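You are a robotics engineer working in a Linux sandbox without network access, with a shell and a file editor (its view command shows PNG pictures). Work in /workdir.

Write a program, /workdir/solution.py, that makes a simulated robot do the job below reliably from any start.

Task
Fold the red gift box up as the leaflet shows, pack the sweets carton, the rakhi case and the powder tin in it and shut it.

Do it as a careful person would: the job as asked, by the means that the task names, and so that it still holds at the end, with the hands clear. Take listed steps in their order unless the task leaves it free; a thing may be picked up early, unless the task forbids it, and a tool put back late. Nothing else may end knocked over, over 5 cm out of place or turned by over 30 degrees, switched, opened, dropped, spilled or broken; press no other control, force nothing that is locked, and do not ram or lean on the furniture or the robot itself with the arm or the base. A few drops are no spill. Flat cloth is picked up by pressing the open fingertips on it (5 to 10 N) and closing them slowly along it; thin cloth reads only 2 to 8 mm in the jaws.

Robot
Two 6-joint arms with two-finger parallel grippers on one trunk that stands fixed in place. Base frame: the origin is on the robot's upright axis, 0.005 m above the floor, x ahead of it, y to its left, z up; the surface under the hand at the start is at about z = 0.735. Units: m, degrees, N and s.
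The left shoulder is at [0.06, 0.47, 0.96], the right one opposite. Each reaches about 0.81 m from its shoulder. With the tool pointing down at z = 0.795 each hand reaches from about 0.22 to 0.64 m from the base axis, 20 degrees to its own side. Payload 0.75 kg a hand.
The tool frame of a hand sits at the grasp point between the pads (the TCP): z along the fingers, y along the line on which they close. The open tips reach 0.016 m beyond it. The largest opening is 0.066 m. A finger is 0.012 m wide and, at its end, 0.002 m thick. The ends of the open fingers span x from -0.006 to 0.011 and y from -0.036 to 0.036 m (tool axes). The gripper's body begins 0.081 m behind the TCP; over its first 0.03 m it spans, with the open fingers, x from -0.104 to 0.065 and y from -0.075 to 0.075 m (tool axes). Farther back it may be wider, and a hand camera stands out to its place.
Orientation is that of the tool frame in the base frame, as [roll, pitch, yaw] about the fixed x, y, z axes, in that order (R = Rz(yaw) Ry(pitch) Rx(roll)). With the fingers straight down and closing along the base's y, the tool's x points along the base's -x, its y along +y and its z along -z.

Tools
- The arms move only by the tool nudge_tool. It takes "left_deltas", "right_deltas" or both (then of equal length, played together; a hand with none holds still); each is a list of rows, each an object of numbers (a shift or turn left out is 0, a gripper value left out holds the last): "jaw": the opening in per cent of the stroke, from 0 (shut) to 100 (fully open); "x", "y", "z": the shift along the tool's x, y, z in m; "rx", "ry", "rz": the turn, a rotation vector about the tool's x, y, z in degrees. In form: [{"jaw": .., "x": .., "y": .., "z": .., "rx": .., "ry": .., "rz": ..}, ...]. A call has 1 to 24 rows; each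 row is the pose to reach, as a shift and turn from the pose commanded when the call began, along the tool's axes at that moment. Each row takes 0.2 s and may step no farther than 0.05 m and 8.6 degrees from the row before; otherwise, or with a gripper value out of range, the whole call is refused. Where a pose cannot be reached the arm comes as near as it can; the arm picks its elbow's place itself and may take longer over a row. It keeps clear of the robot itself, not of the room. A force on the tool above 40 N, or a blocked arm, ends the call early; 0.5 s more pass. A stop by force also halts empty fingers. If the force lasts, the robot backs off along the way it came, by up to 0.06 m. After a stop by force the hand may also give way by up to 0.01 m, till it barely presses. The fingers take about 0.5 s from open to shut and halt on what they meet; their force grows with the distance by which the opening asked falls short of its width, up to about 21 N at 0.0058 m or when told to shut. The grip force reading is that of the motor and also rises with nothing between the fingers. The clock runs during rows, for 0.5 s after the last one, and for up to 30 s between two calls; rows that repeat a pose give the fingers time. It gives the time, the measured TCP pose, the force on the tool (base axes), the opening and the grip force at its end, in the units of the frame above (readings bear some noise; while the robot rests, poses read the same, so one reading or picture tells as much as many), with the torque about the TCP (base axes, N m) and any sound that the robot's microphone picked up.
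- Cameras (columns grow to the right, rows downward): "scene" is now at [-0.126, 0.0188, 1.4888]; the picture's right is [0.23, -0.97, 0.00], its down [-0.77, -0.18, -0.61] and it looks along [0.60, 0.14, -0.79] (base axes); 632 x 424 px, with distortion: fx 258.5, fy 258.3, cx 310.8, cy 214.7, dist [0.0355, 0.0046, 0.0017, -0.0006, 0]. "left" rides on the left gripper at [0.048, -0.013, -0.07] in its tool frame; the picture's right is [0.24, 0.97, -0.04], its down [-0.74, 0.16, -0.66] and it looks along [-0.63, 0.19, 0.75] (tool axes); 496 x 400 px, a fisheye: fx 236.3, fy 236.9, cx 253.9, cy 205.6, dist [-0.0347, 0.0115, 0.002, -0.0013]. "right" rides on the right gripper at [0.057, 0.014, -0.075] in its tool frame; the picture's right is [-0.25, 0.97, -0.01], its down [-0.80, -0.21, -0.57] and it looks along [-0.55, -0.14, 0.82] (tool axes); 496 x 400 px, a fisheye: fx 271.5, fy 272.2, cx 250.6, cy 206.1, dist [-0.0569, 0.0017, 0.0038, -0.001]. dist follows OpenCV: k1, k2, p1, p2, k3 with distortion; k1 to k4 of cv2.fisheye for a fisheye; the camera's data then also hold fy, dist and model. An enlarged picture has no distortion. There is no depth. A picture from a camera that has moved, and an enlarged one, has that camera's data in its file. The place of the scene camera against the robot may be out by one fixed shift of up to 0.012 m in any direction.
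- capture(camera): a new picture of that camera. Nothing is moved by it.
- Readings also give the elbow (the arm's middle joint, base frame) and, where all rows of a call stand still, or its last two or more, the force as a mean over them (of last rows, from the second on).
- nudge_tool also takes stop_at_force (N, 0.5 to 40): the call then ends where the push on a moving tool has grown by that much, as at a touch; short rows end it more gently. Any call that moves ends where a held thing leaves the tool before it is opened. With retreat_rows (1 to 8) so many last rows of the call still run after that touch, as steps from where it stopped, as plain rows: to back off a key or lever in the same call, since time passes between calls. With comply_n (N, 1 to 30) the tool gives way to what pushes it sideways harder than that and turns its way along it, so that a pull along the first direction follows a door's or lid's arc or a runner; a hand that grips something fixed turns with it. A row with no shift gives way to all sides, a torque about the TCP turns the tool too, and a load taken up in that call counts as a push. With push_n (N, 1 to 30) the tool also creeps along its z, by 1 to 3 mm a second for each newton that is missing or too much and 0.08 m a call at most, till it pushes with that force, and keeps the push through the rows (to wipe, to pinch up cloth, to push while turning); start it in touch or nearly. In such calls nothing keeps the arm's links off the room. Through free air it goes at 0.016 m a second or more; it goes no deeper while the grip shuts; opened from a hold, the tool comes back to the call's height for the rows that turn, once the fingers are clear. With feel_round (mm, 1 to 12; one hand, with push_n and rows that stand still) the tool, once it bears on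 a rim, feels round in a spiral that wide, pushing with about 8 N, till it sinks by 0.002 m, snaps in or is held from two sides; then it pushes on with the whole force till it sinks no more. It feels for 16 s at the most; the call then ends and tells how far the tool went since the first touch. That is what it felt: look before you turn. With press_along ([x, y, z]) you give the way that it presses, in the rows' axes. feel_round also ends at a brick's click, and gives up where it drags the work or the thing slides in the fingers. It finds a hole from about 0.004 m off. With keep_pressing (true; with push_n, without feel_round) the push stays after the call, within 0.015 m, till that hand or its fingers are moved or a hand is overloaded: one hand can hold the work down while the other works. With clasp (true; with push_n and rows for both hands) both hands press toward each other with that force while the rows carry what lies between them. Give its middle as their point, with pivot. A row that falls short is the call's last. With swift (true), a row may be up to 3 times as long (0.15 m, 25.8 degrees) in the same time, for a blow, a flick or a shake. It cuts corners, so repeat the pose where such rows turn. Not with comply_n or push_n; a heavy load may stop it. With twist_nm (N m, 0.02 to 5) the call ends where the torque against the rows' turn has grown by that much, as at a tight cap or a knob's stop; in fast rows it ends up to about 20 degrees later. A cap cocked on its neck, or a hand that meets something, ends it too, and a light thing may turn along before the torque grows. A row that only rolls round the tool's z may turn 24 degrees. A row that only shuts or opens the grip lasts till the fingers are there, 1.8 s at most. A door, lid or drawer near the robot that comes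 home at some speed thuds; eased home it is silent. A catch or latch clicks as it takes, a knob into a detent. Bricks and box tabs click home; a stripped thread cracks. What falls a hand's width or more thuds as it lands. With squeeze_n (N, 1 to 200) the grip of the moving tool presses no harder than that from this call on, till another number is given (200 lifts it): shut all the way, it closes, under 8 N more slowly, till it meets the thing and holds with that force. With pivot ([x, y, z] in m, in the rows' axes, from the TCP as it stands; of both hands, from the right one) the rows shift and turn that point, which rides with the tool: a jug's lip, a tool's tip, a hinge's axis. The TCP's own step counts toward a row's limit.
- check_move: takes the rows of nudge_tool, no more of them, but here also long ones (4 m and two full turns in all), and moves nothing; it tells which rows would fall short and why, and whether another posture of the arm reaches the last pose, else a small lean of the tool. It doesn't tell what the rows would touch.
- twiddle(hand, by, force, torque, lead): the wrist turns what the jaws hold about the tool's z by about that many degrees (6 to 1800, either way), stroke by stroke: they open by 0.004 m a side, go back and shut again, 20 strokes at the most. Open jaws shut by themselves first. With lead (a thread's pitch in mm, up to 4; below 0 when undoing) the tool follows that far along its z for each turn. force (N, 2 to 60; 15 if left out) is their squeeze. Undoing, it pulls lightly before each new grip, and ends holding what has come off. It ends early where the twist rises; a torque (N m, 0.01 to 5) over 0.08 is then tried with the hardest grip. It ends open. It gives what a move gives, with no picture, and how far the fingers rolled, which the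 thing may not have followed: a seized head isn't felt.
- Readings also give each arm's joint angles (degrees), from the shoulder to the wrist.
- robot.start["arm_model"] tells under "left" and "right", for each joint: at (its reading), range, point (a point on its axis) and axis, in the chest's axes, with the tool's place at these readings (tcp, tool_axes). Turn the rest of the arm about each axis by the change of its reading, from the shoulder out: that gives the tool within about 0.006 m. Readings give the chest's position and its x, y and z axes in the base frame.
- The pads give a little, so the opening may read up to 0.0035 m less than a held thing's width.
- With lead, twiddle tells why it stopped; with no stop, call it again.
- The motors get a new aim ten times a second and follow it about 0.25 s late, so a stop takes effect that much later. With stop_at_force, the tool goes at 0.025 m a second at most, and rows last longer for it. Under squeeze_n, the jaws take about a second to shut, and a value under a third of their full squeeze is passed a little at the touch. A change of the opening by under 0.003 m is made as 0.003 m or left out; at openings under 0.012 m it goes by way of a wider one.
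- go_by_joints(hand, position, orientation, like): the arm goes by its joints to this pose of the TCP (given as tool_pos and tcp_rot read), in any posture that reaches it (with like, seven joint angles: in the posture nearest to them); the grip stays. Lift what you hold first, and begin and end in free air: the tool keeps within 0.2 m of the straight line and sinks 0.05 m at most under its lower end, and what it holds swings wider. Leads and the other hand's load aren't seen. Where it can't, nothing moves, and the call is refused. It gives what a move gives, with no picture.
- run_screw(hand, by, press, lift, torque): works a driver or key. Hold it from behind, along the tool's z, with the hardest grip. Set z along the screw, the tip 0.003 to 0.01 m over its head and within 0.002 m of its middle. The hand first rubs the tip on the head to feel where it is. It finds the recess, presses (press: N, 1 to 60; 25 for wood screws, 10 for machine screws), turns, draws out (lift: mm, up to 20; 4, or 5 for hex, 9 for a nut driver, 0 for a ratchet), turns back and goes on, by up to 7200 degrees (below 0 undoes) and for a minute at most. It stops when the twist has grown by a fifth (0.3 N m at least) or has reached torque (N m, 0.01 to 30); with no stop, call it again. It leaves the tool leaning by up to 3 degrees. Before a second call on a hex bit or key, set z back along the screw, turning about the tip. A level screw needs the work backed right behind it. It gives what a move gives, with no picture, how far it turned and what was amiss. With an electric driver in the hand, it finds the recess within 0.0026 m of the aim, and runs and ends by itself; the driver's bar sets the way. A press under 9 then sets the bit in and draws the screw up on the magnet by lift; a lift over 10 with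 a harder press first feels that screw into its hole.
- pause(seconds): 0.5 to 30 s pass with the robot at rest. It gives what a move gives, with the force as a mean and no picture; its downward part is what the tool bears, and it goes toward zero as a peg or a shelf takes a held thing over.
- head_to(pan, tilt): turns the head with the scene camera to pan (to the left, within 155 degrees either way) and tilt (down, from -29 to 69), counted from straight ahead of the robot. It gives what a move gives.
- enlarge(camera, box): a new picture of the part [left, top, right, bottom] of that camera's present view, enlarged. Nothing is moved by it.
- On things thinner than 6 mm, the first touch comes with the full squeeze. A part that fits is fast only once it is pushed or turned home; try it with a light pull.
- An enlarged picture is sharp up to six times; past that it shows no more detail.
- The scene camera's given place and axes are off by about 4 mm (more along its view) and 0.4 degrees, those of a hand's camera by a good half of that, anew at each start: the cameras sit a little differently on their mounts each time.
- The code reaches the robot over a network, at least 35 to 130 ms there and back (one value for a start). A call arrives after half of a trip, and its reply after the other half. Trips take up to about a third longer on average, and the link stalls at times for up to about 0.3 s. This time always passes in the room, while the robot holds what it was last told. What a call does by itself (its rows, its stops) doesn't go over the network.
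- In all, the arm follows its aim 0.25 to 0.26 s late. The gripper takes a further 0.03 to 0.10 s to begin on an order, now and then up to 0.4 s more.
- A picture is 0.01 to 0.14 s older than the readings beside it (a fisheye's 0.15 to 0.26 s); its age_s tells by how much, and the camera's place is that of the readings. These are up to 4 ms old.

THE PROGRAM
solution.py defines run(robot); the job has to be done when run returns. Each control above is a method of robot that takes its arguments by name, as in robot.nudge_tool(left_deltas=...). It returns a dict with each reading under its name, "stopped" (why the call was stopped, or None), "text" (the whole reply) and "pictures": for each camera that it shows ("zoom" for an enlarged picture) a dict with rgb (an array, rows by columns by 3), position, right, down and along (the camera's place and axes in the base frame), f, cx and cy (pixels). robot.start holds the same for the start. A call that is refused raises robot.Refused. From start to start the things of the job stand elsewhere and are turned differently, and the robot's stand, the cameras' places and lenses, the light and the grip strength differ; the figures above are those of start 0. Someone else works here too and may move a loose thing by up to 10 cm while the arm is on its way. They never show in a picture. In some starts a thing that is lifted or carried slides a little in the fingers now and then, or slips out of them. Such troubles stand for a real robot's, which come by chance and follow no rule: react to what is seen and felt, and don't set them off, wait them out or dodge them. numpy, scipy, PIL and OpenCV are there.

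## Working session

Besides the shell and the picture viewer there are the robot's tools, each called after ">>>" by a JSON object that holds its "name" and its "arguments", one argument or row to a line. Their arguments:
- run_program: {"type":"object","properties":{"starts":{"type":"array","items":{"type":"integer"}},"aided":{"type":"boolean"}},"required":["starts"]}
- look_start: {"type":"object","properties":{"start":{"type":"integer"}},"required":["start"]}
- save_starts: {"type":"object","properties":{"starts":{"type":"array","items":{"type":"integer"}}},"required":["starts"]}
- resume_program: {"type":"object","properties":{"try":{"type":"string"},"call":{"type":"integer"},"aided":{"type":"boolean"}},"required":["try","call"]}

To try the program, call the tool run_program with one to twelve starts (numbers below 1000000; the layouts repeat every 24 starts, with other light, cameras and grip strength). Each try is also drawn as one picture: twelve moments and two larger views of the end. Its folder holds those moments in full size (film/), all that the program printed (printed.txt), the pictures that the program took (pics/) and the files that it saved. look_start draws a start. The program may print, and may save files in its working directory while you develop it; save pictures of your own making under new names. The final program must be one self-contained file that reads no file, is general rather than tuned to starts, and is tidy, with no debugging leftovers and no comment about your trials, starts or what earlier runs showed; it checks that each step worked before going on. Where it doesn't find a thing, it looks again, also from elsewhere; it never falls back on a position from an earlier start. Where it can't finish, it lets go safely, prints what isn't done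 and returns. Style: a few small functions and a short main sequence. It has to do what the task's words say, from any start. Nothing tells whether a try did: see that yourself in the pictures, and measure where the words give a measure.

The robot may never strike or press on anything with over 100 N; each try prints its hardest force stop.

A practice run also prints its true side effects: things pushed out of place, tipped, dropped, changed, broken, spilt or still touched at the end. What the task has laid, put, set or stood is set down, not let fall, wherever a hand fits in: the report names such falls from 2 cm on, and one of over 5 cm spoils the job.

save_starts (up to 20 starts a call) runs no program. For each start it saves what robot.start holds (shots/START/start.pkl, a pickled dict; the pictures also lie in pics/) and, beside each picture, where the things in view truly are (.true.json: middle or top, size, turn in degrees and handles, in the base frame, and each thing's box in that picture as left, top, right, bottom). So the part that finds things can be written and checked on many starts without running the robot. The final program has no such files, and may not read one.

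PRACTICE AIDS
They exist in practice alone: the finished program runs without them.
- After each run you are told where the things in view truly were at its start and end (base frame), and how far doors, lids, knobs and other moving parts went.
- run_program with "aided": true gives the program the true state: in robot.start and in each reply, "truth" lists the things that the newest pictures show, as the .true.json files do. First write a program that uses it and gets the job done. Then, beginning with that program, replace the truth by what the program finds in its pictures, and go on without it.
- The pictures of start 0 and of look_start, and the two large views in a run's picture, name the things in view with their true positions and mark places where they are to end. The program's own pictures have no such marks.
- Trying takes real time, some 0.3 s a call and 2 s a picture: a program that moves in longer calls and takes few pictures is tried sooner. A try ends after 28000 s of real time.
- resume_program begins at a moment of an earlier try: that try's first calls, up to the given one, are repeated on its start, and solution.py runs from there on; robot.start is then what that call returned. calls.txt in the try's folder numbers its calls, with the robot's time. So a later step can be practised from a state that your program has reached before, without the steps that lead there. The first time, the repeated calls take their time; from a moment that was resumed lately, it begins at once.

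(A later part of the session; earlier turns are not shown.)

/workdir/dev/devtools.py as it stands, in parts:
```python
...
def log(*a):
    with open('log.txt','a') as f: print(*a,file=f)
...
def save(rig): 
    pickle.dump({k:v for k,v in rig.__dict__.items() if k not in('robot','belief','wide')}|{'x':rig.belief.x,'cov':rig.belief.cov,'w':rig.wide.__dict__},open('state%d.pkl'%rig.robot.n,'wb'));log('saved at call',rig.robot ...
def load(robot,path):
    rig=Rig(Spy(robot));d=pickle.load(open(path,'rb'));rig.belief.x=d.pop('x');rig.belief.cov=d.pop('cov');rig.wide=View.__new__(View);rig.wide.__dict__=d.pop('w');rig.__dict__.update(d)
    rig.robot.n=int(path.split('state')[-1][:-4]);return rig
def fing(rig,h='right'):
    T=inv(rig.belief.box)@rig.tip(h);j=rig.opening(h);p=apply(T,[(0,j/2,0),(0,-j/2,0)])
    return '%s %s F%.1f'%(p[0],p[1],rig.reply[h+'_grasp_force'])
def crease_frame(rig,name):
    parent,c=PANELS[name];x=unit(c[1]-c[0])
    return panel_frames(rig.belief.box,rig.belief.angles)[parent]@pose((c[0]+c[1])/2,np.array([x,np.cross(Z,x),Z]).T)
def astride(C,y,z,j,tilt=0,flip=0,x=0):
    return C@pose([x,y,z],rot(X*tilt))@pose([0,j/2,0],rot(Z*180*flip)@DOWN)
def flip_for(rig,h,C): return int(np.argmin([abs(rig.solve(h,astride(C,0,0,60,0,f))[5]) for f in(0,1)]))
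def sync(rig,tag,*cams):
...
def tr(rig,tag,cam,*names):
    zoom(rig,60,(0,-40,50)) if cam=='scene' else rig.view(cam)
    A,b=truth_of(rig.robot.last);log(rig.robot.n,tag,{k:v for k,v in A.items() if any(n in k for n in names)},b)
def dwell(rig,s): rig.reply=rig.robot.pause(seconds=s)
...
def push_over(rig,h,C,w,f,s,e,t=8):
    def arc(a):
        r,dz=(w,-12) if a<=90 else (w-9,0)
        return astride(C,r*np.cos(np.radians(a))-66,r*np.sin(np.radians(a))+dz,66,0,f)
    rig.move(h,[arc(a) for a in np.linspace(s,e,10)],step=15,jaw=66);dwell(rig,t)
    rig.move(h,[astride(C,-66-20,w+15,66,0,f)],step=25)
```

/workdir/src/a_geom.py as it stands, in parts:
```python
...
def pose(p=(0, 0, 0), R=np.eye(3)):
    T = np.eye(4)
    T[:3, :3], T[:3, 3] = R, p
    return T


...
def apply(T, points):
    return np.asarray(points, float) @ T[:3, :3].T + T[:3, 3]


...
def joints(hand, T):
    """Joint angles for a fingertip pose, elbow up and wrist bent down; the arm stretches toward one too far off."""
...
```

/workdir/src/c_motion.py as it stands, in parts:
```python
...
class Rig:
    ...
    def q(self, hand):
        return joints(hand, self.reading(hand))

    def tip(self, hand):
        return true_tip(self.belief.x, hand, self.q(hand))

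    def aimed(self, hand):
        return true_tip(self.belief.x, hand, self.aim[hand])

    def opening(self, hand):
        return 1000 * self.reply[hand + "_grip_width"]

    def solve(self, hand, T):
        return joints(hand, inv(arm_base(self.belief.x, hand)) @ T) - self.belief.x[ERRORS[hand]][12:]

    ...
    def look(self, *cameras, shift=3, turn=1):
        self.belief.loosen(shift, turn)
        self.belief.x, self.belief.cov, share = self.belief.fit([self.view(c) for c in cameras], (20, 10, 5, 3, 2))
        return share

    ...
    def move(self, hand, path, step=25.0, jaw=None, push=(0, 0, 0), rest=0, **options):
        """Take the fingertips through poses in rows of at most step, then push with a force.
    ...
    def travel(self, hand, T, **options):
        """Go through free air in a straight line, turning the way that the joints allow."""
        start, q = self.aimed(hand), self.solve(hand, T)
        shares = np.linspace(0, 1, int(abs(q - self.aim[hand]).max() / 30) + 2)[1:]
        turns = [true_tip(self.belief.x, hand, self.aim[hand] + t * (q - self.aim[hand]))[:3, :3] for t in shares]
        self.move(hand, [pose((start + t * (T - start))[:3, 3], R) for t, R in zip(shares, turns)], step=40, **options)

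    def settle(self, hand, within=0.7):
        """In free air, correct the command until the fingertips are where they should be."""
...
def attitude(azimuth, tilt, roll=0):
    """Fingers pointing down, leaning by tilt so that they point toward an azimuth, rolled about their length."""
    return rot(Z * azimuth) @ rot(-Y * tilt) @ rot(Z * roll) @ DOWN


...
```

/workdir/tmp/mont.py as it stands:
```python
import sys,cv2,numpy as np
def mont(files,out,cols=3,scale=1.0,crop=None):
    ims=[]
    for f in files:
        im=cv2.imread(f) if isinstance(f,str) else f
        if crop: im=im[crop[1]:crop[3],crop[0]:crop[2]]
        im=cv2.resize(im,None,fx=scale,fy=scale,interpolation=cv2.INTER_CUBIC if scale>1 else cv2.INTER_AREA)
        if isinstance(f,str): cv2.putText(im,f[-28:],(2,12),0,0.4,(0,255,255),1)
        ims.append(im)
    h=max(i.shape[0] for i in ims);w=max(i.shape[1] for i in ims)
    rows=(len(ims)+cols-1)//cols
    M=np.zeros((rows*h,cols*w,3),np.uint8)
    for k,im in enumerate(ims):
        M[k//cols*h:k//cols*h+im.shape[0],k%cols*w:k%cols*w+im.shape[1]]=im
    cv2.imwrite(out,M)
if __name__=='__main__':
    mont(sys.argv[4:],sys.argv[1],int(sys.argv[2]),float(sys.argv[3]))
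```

```bash
cd /workdir && cat > dev/e3.py <<'E'
def run(robot):
    rig=load(robot,'/workdir/runs/018_start0/state143.pkl');h='right'
    rig.move(h,[pose([0,0,60])@rig.aimed(h)]);sync(rig,'start',h,'scene')
    C=crease_frame(rig,'far side');f=flip_for(rig,h,C);w=52;x=-20
    P=(0,0,-15);at=lambda a,j,z=.75:astride(C,w-59,z,j,a,f,x)
    def t(): log(fing(rig,h),rig.q(h),(rig.q(h)-rig.aim[h]),joints(h,rig.command[h])-rig.q(h),rig.reply[h+'_force'])
    rig.travel(h,at(0,66,80),jaw=66);rig.move(h,[at(-1.3,66,12)],step=30)
    rig.move(h,[at(-1.3,66,6)],step=5);rig.settle(h);t()
    rig.move(h,[at(-1.3,66)],step=3,push=P);t()
    rig.move(h,[at(-1.3,59)],step=3,push=P,jaw=50,squeeze_n=4,rest=5);t()
    for a in range(5,41,5): rig.move(h,[at(a,59-a/20)],step=3,push=P);t()
    dwell(rig,4);tr(rig,'top',h,'side')
    rig.move(h,[at(a,66)],step=3,jaw=66,rest=1,push=P)
    rig.move(h,[at(a/2,66),at(2,66)],step=6,push=P);t()
    tr(rig,'lifted',h,'side');save(rig)
    push_over(rig,h,C,52,f,20,145);sync(rig,'far',h,'scene');save(rig)
E
./mk dev/e3.py
```

```text
(no output)
```

>>> {"name": "resume_program", "arguments": {
  "try": "018_start0",
  "call": 143,
  "aided": true
}}

```text
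start 0: the program ran to its end; ended at 363 s after 30 calls; force stops 0; side effects: gift inner is still touched; picture: runs/022_start0/film.png
truly, at the start (base frame, m): red gift box middle [0.392, -0.141, 0.736], turned -170.0 degrees; sweets carton middle [0.325, 0.17, 0.755], turned 86.0 degrees; red gift box inside top [0.392, -0.143, 0.737], turned -170.0 degrees; rakhi case middle [0.399, 0.114, 0.754], turned 105.0 degrees; powder tin middle [0.504, 0.105, 0.755], turned 9.0 degrees; small project board middle [0.41, 0.135, 0.741], turned 84.0 degrees; red gift box back wall middle [0.41, -0.241, 0.736], turned to 0.0 degrees (shut 90.0, open 0.0); red gift box inner wall middle [0.364, 0.013, 0.736], turned to -0.0 degrees (shut 90.0, open 0.0); red gift box lid middle [0.427, -0.336, 0.736], turned to -0.0 degrees (shut 90.0, open 0.0); red gift box wall top middle [0.369, -0.014, 0.736], turned to -0.1 degrees (shut 90.0, open 0.0); red gift box left back ear middle [0.524, -0.219, 0.736], turned to 0.0 degrees (shut 90.0, open 0.0); red gift box right back ear middle [0.295, -0.26, 0.736], turned to 0.0 degrees (shut 90.0, open 0.0); red gift box front wall middle [0.374, -0.042, 0.736], turned to 0.0 degrees (shut 90.0, open 0.0); red gift box left side middle [0.507, -0.121, 0.736], turned to 0.1 degrees (shut 90.0, open 0.0); red gift box left lid wing middle [0.533, -0.321, 0.736], turned to 0.0 degrees (shut 90.0, open 0.0); red gift box right side middle [0.277, -0.162, 0.736], turned to -0.0 degrees (shut 90.0, open 0.0)
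truly, at the end (base frame, m): red gift box middle [0.399, -0.136, 0.736], turned -170.0 degrees; sweets carton middle [0.327, 0.172, 0.755], turned 88.0 degrees; red gift box inside top [0.399, -0.137, 0.737], turned -170.0 degrees; rakhi case middle [0.403, 0.119, 0.754], turned 107.0 degrees; powder tin middle [0.509, 0.113, 0.755], turned 11.0 degrees; red gift box inner wall middle [0.371, 0.019, 0.736], turned to 0.3 degrees (shut 90.0, open 0.0); red gift box wall top middle [0.376, -0.009, 0.736], turned to -0.2 degrees (shut 90.0, open 0.0); red gift box front wall middle [0.381, -0.037, 0.736], turned to -0.0 degrees (shut 90.0, open 0.0); red gift box right front ear middle [0.289, -0.053, 0.762], turned to -0.9 degrees (shut 90.0, open 0.0); red gift box left side middle [0.514, -0.115, 0.736], turned to 0.1 degrees (shut 90.0, open 0.0); red gift box left front ear middle [0.496, -0.015, 0.736], turned to 0.0 degrees (shut 90.0, open 0.0); small project board middle [0.413, 0.14, 0.741], turned 86.0 degrees; red gift box back wall middle [0.417, -0.235, 0.736], turned to 0.0 degrees (shut 90.0, open 0.0); red gift box right side middle [0.307, -0.152, 0.762], turned to 84.7 degrees (shut 90.0, open 0.0); red gift box left back ear middle [0.532, -0.214, 0.736], turned to 0.0 degrees (shut 90.0, open 0.0); red gift box right back ear middle [0.325, -0.251, 0.761], turned to -0.8 degrees (shut 90.0, open 0.0)
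truly, parts that move: red gift box back wall turns from 90 (shut) to 0 (open) degrees: 0 at the start, 0 to 0 on the way, 0 at the end; red gift box inner wall turns from 90 (shut) to 0 (open) degrees: -0 at the start, -0 to 0.3 on the way, 0.3 at the end; red gift box lid turns from 90 (shut) to 0 (open) degrees: -0 at the start, -0 to -0 on the way, -0 at the end; red gift box wall top turns from 90 (shut) to 0 (open) degrees: -0.1 at the start, -0.3 to -0.1 on the way, -0.2 at the end; red gift box left back ear turns from 90 (shut) to 0 (open) degrees: 0 at the start, 0 to 0 on the way, 0 at the end; red gift box right back ear turns from 90 (shut) to 0 (open) degrees: 0 at the start, -0.9 to 0 on the way, -0.8 at the end; red gift box front wall turns from 90 (shut) to 0 (open) degrees: 0 at the start, 0 to 0 on the way, -0 at the end; red gift box left side turns from 90 (shut) to 0 (open) degrees: 0.1 at the start, 0 to 13.1 on the way, 0.1 at the end
```

```bash
cd /workdir && cat $(ls -d runs/*|tail -1)/log.txt
```

```text
146 start share 0.76 {'near side': (84.8, 87)} ([0.4, -0.135, 0.736], 10.0, 0) [ 394.1 -136.5   10.3]
[83.2 20.1  5.8] [149.   20.3   4.2] F0.0 [ 39.9  65.3  39.3   1.2  75.4 -62.8] [ 0.  -0.1  0.4  0.1 -0.2 -0.2] [ 0.  -0.2 -1.9 -0.2  0.8 -0. ] [-10.8, -9.2, 1.0]
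[83.5 21.   0.9] [148.5  21.   -0.5] F0.0 [ 40.   65.7  39.4   1.   74.7 -62.5] [ 0.2 -0.2  0.5 -0.1 -0.4  0.1] [-0.1  1.6 -0.3 -0.1  0.6 -0.4] [11.7, 9.1, 16.1]
[83.2 20.8  0.9] [143.7  20.7  -0.1] F3.8 [ 40.1  64.4  42.    0.9  73.1 -62.2] [ 0.1 -0.4  0.8 -0.1 -0.8  0.2] [-0.1 -0.3 -0.7 -0.   1.1 -0.3] [17.4, 14.0, 3.3]
[83.  20.7  1.2] [143.   20.5   6.2] F3.1 [ 41.3  58.6  53.3  -2.5  62.8 -59.6] [ 0.1  0.3 -0.5 -0.   0.4  0.2] [-0.  -0.9  0.6 -0.1 -0.  -0.3] [15.0, 13.3, 2.3]
[82.9 20.7  1.3] [141.8  20.5  11.4] F2.7 [ 42.2  54.7  61.3  -5.7  54.7 -56.8] [-0.   0.2 -0.3  0.4  0.3 -0.1] [ 0.1 -0.7  0.5 -0.5  0.1  0. ] [14.0, 11.4, 3.7]
[83.  20.5  1.4] [132.8  20.8  13.9] F0.0 [ 43.6  51.5  68.3 -10.3  47.9 -52.7] [ 0.2  0.1 -0.   0.4  0.9 -0.4] [-0.2 -0.6  0.3 -0.4 -0.3  0.2] [6.4, 7.0, 5.6]
[83.  20.6  1.7] [131.2  20.9  18.7] F0.0 [ 44.9  48.9  74.3 -16.7  41.  -46.3] [ 0.4 -0.   0.1 -0.   0.7  0.1] [-0.3 -0.5  0.1  0.1 -0.1 -0.2] [5.8, 6.1, 8.2]
[82.8 20.5  1.5] [129.   20.7  22.7] F0.0 [ 46.1  46.9  79.7 -25.1  35.  -37.9] [ 0.4 -0.   0.3 -0.3  0.6  0.4] [-0.4 -0.4  0.   0.3  0.  -0.5] [6.5, 7.7, 5.1]
[83.4 20.2  1.8] [128.5  18.   27.1] F0.1 [ 47.1  45.5  83.8 -34.7  30.8 -25.4] [ 0.2  0.1 -0.3  1.   1.2  1.8] [-0.1 -0.5  0.6 -0.9 -0.6 -1.9] [4.9, 6.2, 7.8]
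[87.9 17.5  2.5] [130.   13.1  31.6] F0.0 [ 47.8  44.6  87.8 -48.8  27.3  -9.1] [-0.4  0.2 -0.4  0.9  0.8  3.7] [ 0.4 -0.6  0.7 -0.8 -0.4 -3.8] [7.0, 6.1, 4.5]
[91.5 11.4  2.8] [130.7   6.8  35.3] F0.0 [ 48.2  44.   91.7 -64.9  25.7   7. ] [-1.2  0.1 -0.2  1.1  0.4  3.3] [ 1.2 -0.4  0.6 -0.9 -0.2 -3.4] [7.2, 5.4, 4.7]
165 top {'far side': 0.1, 'near side': 84.7} ([0.399, -0.136, 0.736], 10.0, 0)
[90.  10.2  0.9] [155.1  10.4   3.6] F0.1 [ 39.6  62.   46.7  -1.4  68.3 -62.2] [-0.8 -0.1  0.2 -0.7 -0.2 -0.7] [ 0.6  1.5 -0.9  0.9  0.9  0.4] [-4.1, -7.0, 16.7]
168 lifted {'far side': 0.1, 'near side': 84.7} ([0.399, -0.136, 0.736], 10.0, 0)
saved at call 168
173 far share 0.84 {'near side': (84.7, 84)} ([0.399, -0.136, 0.736], 10.0, 0) [ 393.6 -137.1   10.1]
saved at call 173
```

```bash
cd /workdir && cp $(ls runs/022_start0/pics/*right.png | sed -n 2p) tmp/a.png; python3 tmp/mont.py tmp/m.png 2 1 tmp/a.png runs/022_start0/film/06*.png; cat > dev/e3.py <<'E'
def run(robot):
    rig=load(robot,'/workdir/runs/018_start0/state143.pkl');h='right'
    rig.move(h,[pose([0,0,60])@rig.aimed(h)]);sync(rig,'start',h,'scene')
    C=crease_frame(rig,'far side');f=flip_for(rig,h,C);w=52;x=20
    at=lambda y,z,j,a:astride(crease_frame(rig,'far side'),y,z-.75,-j,a,f,x)
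    def o(): 
        p=apply(inv(rig.belief.box)@rig.tip(h),(0,-rig.opening(h)/2,0));return '[%.1f %.1f j%.1f F%.1f]'%(p[0],p[2],rig.opening(h),rig.reply['right_grasp_force'])
    rig.travel(h,at(w+4,80,66,0),jaw=66)
    for a,P,sq in((-4,6,1),(-4,6,2),(-4,6,3),(-4,6,5),(-15,6,1),(-15,6,2),(-15,6,3),(-4,12,2),(-4,2,2),(-4,6,8)):
        rig.move(h,[at(w+3,8,66,a)],jaw=66,step=30);s=rig.look(h);rig.move(h,[at(w+3,5,66,a)],step=5);rig.settle(h)
        rig.move(h,[at(w+3,0,66,a)],step=3,push=(0,0,-P));L=[o()]
        rig.move(h,[at(w+3,0,66,a)],step=3,push=(0,0,-P),jaw=40,squeeze_n=sq,rest=3);L+=[o()]
        for th in(4,10,18):
            rig.move(h,[at(w*np.cos(np.radians(th))+3,w*np.sin(np.radians(th)),66,a)],step=2);L+=[o()]
        rig.move(h,[at(w+3,15,66,a)],jaw=66)
        log(a,P,sq,'%.2f'%s,rig.belief.x[[0,1,5]],*L)
E
./mk dev/e3.py
```

```text
(no output)
```

>>> {"name": "resume_program", "arguments": {
  "try": "018_start0",
  "call": 143,
  "aided": true
}}

```text
start 0: the program crashed; ended at 396 s after 58 calls; force stops 0; side effects: gift inner is still touched; picture: runs/023_start0/film.png
truly, at the start (base frame, m): red gift box middle [0.392, -0.141, 0.736], turned -170.0 degrees; sweets carton middle [0.325, 0.17, 0.755], turned 86.0 degrees; red gift box inside top [0.392, -0.143, 0.737], turned -170.0 degrees; rakhi case middle [0.399, 0.114, 0.754], turned 105.0 degrees; powder tin middle [0.504, 0.105, 0.755], turned 9.0 degrees; small project board middle [0.41, 0.135, 0.741], turned 84.0 degrees; red gift box back wall middle [0.41, -0.241, 0.736], turned to 0.0 degrees (shut 90.0, open 0.0); red gift box inner wall middle [0.364, 0.013, 0.736], turned to -0.0 degrees (shut 90.0, open 0.0); red gift box lid middle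 [0.427, -0.336, 0.736], turned to -0.0 degrees (shut 90.0, open 0.0); red gift box wall top middle [0.369, -0.014, 0.736], turned to -0.1 degrees (shut 90.0, open 0.0); red gift box left back ear middle [0.524, -0.219, 0.736], turned to 0.0 degrees (shut 90.0, open 0.0); red gift box right back ear middle [0.295, -0.26, 0.736], turned to 0.0 degrees (shut 90.0, open 0.0); red gift box front wall middle [0.374, -0.042, 0.736], turned to 0.0 degrees (shut 90.0, open 0.0); red gift box left side middle [0.507, -0.121, 0.736], turned to 0.1 degrees (shut 90.0, open 0.0); red gift box left lid wing middle [0.533, -0.321, 0.736], turned to 0.0 degrees (shut 90.0, open 0.0); red gift box right side middle [0.277, -0.162, 0.736], turned to -0.0 degrees (shut 90.0, open 0.0)
truly, at the end (base frame, m): red gift box middle [0.391, -0.138, 0.736], turned -172.0 degrees; sweets carton middle [0.327, 0.172, 0.754], turned 87.0 degrees; red gift box inside top [0.391, -0.139, 0.737], turned -172.0 degrees; rakhi case middle [0.403, 0.119, 0.753], turned 107.0 degrees; powder tin middle [0.508, 0.113, 0.753], turned 11.0 degrees; red gift box inner wall middle [0.37, 0.018, 0.736], turned to 0.3 degrees (shut 90.0, open 0.0); red gift box wall top middle [0.374, -0.01, 0.736], turned to -0.2 degrees (shut 90.0, open 0.0); red gift box left side middle [0.507, -0.122, 0.736], turned to 0.7 degrees (shut 90.0, open 0.0); red gift box front wall middle [0.378, -0.038, 0.736], turned to -0.0 degrees (shut 90.0, open 0.0); red gift box left back ear middle [0.52, -0.221, 0.736], turned to 0.0 degrees (shut 90.0, open 0.0); red gift box right front ear middle [0.285, -0.05, 0.762], turned to -0.9 degrees (shut 90.0, open 0.0); red gift box left front ear middle [0.493, -0.022, 0.736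], turned to 0.0 degrees (shut 90.0, open 0.0); small project board middle [0.413, 0.139, 0.74], turned 85.0 degrees; red gift box back wall middle [0.405, -0.238, 0.736], turned to 0.1 degrees (shut 90.0, open 0.0); red gift box right side middle [0.299, -0.15, 0.762], turned to 84.6 degrees (shut 90.0, open 0.0); red gift box left lid wing middle [0.525, -0.323, 0.736], turned to 0.1 degrees (shut 90.0, open 0.0)
truly, parts that move: red gift box back wall turns from 90 (shut) to 0 (open) degrees: 0 at the start, -2.1 to 0.1 on the way, 0.1 at the end; red gift box inner wall turns from 90 (shut) to 0 (open) degrees: -0 at the start, -0 to 1.4 on the way, 0.3 at the end; red gift box lid turns from 90 (shut) to 0 (open) degrees: -0 at the start, -0 to -0 on the way, -0 at the end; red gift box wall top turns from 90 (shut) to 0 (open) degrees: -0.1 at the start, -0.2 to 1.2 on the way, -0.2 at the end; red gift box left back ear turns from 90 (shut) to 0 (open) degrees: 0 at the start, 0 to 0 on the way, 0 at the end; red gift box right back ear turns from 90 (shut) to 0 (open) degrees: 0 at the start, -0.9 to 0 on the way, -0.9 at the end; red gift box front wall turns from 90 (shut) to 0 (open) degrees: 0 at the start, -0.1 to 0 on the way, -0 at the end; red gift box left side turns from 90 (shut) to 0 (open) degrees: 0.1 at the start, 0 to 5.6 on the way, 0.7 at the end
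Traceback (most recent call last):
  File "solution.py", line 616, in run
    rig.move(h,[at(w+3,0,66,a)],step=3,push=(0,0,-P));L=[o()]
    ~~~~~~~~^^^^^^^^^^^^^^^^^^^^^^^^^^^^^^^^^^^^^^^^^
  File "solution.py", line 460, in move
    self.send(hand, rows + rows[-1:] * rest, options)
    ~~~~~~~~~^^^^^^^^^^^^^^^^^^^^^^^^^^^^^^^^^^^^^^^^
  File "solution.py", line 508, in send
    raise Failed(f"the {hand} arm fell short")
<run_path>.Failed: the right arm fell short
```

```bash
cd /workdir && cat $(ls -d runs/*|tail -1)/log.txt
```

```text
146 start share 0.76 {'near side': (84.8, 87)} ([0.4, -0.135, 0.736], 10.0, 0) [ 394.1 -136.5   10.3]
-4 6 1 0.55 [ 393.9 -135.8   10.5] [142.3 1.1 j65.1 F0.1] [141.2 0.9 j57.0 F0.9] [134.4 9.0 j40.6 F0.1] [131.2 10.4 j40.6 F0.1] [129.8 18.1 j40.6 F0.1]
-4 6 2 0.81 [ 394.8 -136.8   10.2] [145.4 -1.0 j64.8 F0.1] [144.7 -0.9 j59.8 F1.1] [142.2 5.8 j52.2 F1.6] [128.9 9.1 j38.8 F0.0] [129.9 17.1 j38.8 F0.1]
-4 6 3 0.79 [ 392.7 -139.     9.7] [145.0 -0.9 j65.1 F0.0] [143.5 -1.0 j53.6 F2.8] [141.0 8.4 j44.8 F1.6] [137.1 10.6 j40.3 F1.4] [131.7 17.4 j39.5 F0.1]
-4 6 5 0.23 [ 392.7 -140.     9.6] [146.3 -1.0 j65.5 F0.1] [136.9 -1.1 j40.3 F1.8] [136.1 5.8 j39.9 F1.1] [132.9 9.8 j39.2 F0.0] [131.9 18.2 j39.2 F0.1]
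  !! 200 right hand out of reach, approached as far as the arm can: row 4 (row 4: joint 2 at its end (1 is at the shoulder); short by 0.008 m and 1.0 degrees)
```

View /workdir/tmp/m.png

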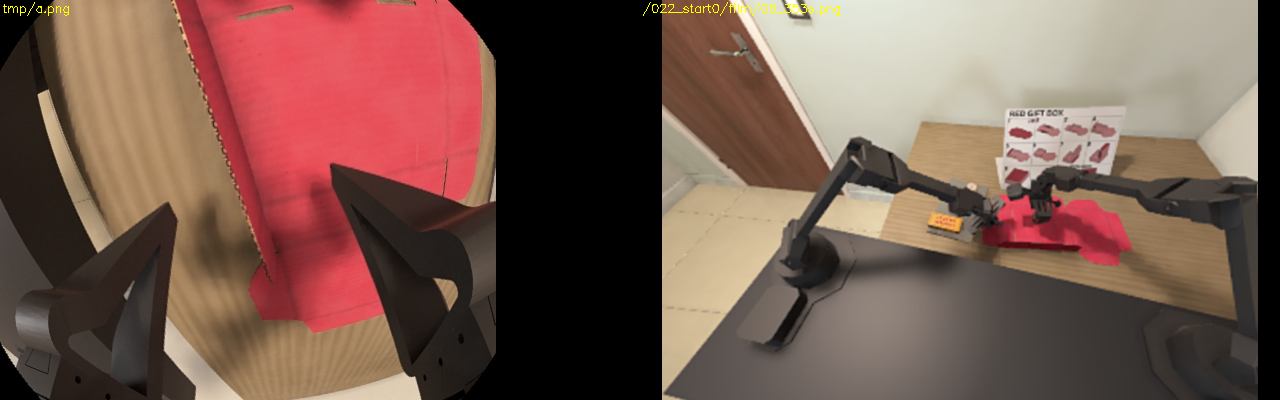

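```bash
cd /workdir && cat > dev/e3.py <<'E'
def run(robot):
    rig=load(robot,'/workdir/runs/007_start0/state34.pkl');h='right'
    C=crease_frame(rig,'flap');w=44.3
    f=int(np.argmin([abs(rig.solve(h,astride(C,w,0,-66,-55,f))[5]) for f in(0,1)]))
    at=lambda y,z,a:astride(crease_frame(rig,'flap'),y,z-.75,-66,-a,f,0)
    def o(): 
        p=apply(inv(rig.belief.box)@rig.tip(h),(0,(1 if f else -1)*-rig.opening(h)/2,0));q=apply(inv(rig.belief.box)@rig.tip(h),(0,(1 if f else -1)*rig.opening(h)/2,0));p=p if p[2]<q[2] else q;return '[%.1f %.1f j%.1f]'%(-p[1]-313.3,p[2],rig.opening(h))
    log(rig.solve(h,at(w,0,55)))
    rig.travel(h,at(w+4,80,55),jaw=66)
    for held in(0,1):
        if held:
            B=rig.belief.box;RL=attitude(-60,35,90)
            rig.travel('left',B@pose([0,100,120],RL));rig.move('left',[B@pose([0,100,15],RL)],jaw=0);rig.move('left',[B@pose([0,100,1.5],RL)],step=4,push=(0,0,-12))
        for a,P in((55,5),(55,15)) if not held else ((55,3),(55,8),(55,15),(45,8),(35,8),(25,8)):
            rig.move(h,[at(w+8,60,a)],jaw=66,step=30);s=rig.look(h,shift=6);rig.move(h,[at(w+8,8,a)],step=15);rig.settle(h)
            rig.move(h,[at(w+6,1,a)],step=3,push=(0,0,-P));L=[o()]
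            for d in(0,5,10,15):
                rig.move(h,[at(w-d,1,a)],step=2,push=(0,0,-P));L+=[o()]
            tr(rig,'in',h,'flap','lid');b=rig.belief.x[[0,1,5]]
            rig.move(h,[at(w-d,15,a)],step=3);tr(rig,'up',h,'flap','lid')
            rig.move(h,[at(w+8,15,a)],jaw=66)
            log(a,P,'%.2f'%s,b,*L)
E
./mk dev/e3.py
```

```text
(no output)
```

>>> {"name": "resume_program", "arguments": {
  "try": "007_start0",
  "call": 34,
  "aided": true
}}

```text
start 0: the program ran to its end; ended at 181 s after 119 calls; force stops 0; side effects: gift front is still touched; picture: runs/024_start0/film.png
truly, at the start (base frame, m): red gift box middle [0.392, -0.141, 0.736], turned -170.0 degrees; sweets carton middle [0.325, 0.17, 0.755], turned 86.0 degrees; red gift box inside top [0.392, -0.143, 0.737], turned -170.0 degrees; rakhi case middle [0.399, 0.114, 0.754], turned 105.0 degrees; powder tin middle [0.504, 0.105, 0.755], turned 9.0 degrees; small project board middle [0.41, 0.135, 0.741], turned 84.0 degrees; red gift box back wall middle [0.41, -0.241, 0.736], turned to 0.0 degrees (shut 90.0, open 0.0); red gift box inner wall middle [0.364, 0.013, 0.736], turned to -0.0 degrees (shut 90.0, open 0.0); red gift box lid middle [0.427, -0.336, 0.736], turned to -0.0 degrees (shut 90.0, open 0.0); red gift box wall top middle [0.369, -0.014, 0.736], turned to -0.1 degrees (shut 90.0, open 0.0); red gift box left back ear middle [0.524, -0.219, 0.736], turned to 0.0 degrees (shut 90.0, open 0.0); red gift box right back ear middle [0.295, -0.26, 0.736], turned to 0.0 degrees (shut 90.0, open 0.0); red gift box front wall middle [0.374, -0.042, 0.736], turned to 0.0 degrees (shut 90.0, open 0.0); red gift box left side middle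 [0.507, -0.121, 0.736], turned to 0.1 degrees (shut 90.0, open 0.0); red gift box left lid wing middle [0.533, -0.321, 0.736], turned to 0.0 degrees (shut 90.0, open 0.0); red gift box right side middle [0.277, -0.162, 0.736], turned to -0.0 degrees (shut 90.0, open 0.0)
truly, at the end (base frame, m): red gift box middle [0.375, -0.133, 0.736], turned -175.0 degrees; sweets carton middle [0.325, 0.171, 0.755], turned 86.0 degrees; red gift box inside top [0.375, -0.134, 0.737], turned -175.0 degrees; rakhi case middle [0.399, 0.114, 0.754], turned 105.0 degrees; powder tin middle [0.505, 0.106, 0.755], turned 9.0 degrees; red gift box front wall middle [0.366, -0.033, 0.736], turned to 0.1 degrees (shut 90.0, open 0.0); red gift box wall top middle [0.363, -0.004, 0.736], turned to 0.1 degrees (shut 90.0, open 0.0); red gift box lid flap middle [0.402, -0.422, 0.736], turned to 0.6 degrees (shut 90.0, open 0.0); red gift box inner wall middle [0.361, 0.024, 0.736], turned to -0.1 degrees (shut 90.0, open 0.0); red gift box right front ear middle [0.25, -0.043, 0.736], turned to 0.1 degrees (shut 90.0, open 0.0); red gift box lid middle [0.393, -0.33, 0.736], turned to 0.3 degrees (shut 90.0, open 0.0); red gift box left front ear middle [0.482, -0.021, 0.736], turned to 0.1 degrees (shut 90.0, open 0.0); red gift box left lid wing middle [0.501, -0.323, 0.736], turned to 0.1 degrees (shut 90.0, open 0.0); red gift box right side middle [0.259, -0.144, 0.736], turned to 0.0 degrees (shut 90.0, open 0.0); red gift box left side middle [0.492, -0.122, 0.736], turned to 0.1 degrees (shut 90.0, open 0.0); red gift box right lid wing middle [0.287, -0.343, 0.736], turned to 0.0 degrees (shut 90.0, open 0.0)
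truly, parts that move: red gift box back wall turns from 90 (shut) to 0 (open) degrees: 0 at the start, 0 to 0 on the way, -0 at the end; red gift box inner wall turns from 90 (shut) to 0 (open) degrees: -0 at the start, -0.1 to -0 on the way, -0.1 at the end; red gift box lid turns from 90 (shut) to 0 (open) degrees: -0 at the start, -0 to 3.4 on the way, 0.3 at the end; red gift box wall top turns from 90 (shut) to 0 (open) degrees: -0.1 at the start, -0.1 to 0.1 on the way, 0.1 at the end; red gift box left back ear turns from 90 (shut) to 0 (open) degrees: 0 at the start, 0 to 0 on the way, 0 at the end; red gift box right back ear turns from 90 (shut) to 0 (open) degrees: 0 at the start, 0 to 0 on the way, -0 at the end; red gift box front wall turns from 90 (shut) to 0 (open) degrees: 0 at the start, 0 to 0.1 on the way, 0.1 at the end; red gift box left side turns from 90 (shut) to 0 (open) degrees: 0.1 at the start, 0.1 to 0.1 on the way, 0.1 at the end
```

```bash
cd /workdir && cat $(ls -d runs/*|tail -1)/log.txt
```

```text
[-18.4  45.4  98.2  48.7  75.3 -59.8]
45 in {'flap': -0.0, 'lid': 0.0} ([0.374, -0.135, 0.736], 5.0, 0)
47 up {'flap': -0.0, 'lid': 0.0} ([0.374, -0.135, 0.736], 5.0, 0)
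55 5 0.44 [ 383.4 -147.4   10. ] [7.8 0.8 j65.5] [6.7 1.0 j65.8] [2.2 1.1 j65.8] [-3.9 0.9 j65.8] [-10.4 1.0 j65.5]
59 in {'flap': -0.0, 'lid': 0.0} ([0.374, -0.135, 0.736], 5.0, 0)
61 up {'flap': -0.0, 'lid': 0.0} ([0.374, -0.133, 0.736], 5.0, 0)
55 15 0.10 [ 382.  -147.3    9.8] [5.7 0.6 j62.6] [5.5 0.8 j64.0] [5.5 0.7 j64.8] [5.2 0.9 j65.1] [4.6 0.7 j65.5]
77 in {'flap': -0.0, 'lid': 0.0} ([0.374, -0.133, 0.736], 5.0, 0)
79 up {'flap': 0.0, 'lid': 0.0} ([0.374, -0.133, 0.736], 5.0, 0)
55 3 0.11 [ 381.3 -146.8    9.8] [5.5 0.9 j65.1] [3.9 1.0 j65.8] [0.7 1.0 j65.8] [-5.1 0.8 j65.8] [-9.2 1.0 j65.8]
92 in {'flap': 0.0, 'lid': 0.1} ([0.374, -0.133, 0.736], 5.0, 0)
94 up {'flap': 0.0, 'lid': 0.0} ([0.374, -0.133, 0.736], 5.0, 0)
55 8 0.26 [ 380.2 -135.     9.5] [5.9 0.9 j64.0] [5.7 0.9 j64.8] [5.7 0.8 j65.5] [3.1 1.2 j65.8] [-0.5 1.0 j65.5]
107 in {'flap': 0.0, 'lid': 0.0} ([0.374, -0.133, 0.736], 5.0, 0)
109 up {'flap': 4.1, 'lid': 3.2} ([0.374, -0.133, 0.736], 5.0, 0)
55 15 0.28 [ 378.9 -131.8    9.4] [7.1 0.8 j63.7] [7.1 0.9 j64.8] [6.9 0.9 j65.5] [6.6 1.0 j65.5] [3.6 1.0 j65.5]
120 in {'flap': 0.8, 'lid': 0.2} ([0.374, -0.133, 0.736], 5.0, 0)
122 up {'flap': 4.8, 'lid': 3.4} ([0.374, -0.133, 0.736], 5.0, 0)
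45 8 0.18 [ 374.9 -133.3    9.4] [7.3 0.6 j65.1] [7.3 0.8 j65.8] [5.5 0.7 j65.8] [1.8 0.8 j66.1] [1.7 0.7 j66.1]
135 in {'flap': 0.7, 'lid': 0.2} ([0.374, -0.133, 0.736], 5.0, 0)
137 up {'flap': 0.7, 'lid': 0.3} ([0.374, -0.133, 0.736], 5.0, 0)
35 8 0.25 [ 371.7 -135.6    9.4] [6.5 0.2 j64.4] [6.5 0.3 j65.5] [6.5 0.4 j65.8] [-0.5 0.5 j66.1] [-0.6 0.5 j66.1]
150 in {'flap': 0.7, 'lid': 0.3} ([0.374, -0.133, 0.736], 5.0, 0)
152 up {'flap': 0.6, 'lid': 0.3} ([0.375, -0.133, 0.736], 5.0, 0)
25 8 0.33 [ 367.6 -137.5    9.1] [5.7 -0.2 j64.8] [5.4 -0.1 j66.1] [5.4 -0.1 j66.1] [-1.9 -0.0 j66.1] [-2.0 -0.1 j66.1]
```

```bash
cd /workdir && d=$(ls -d runs/*|tail -1); f=($(ls $d/pics/*right.png)); python3 tmp/mont.py tmp/m.png 3 1 ${f[0]} ${f[1]} ${f[3]} ${f[13]} ${f[16]} ${f[17]}
```

```text
(no output)
```

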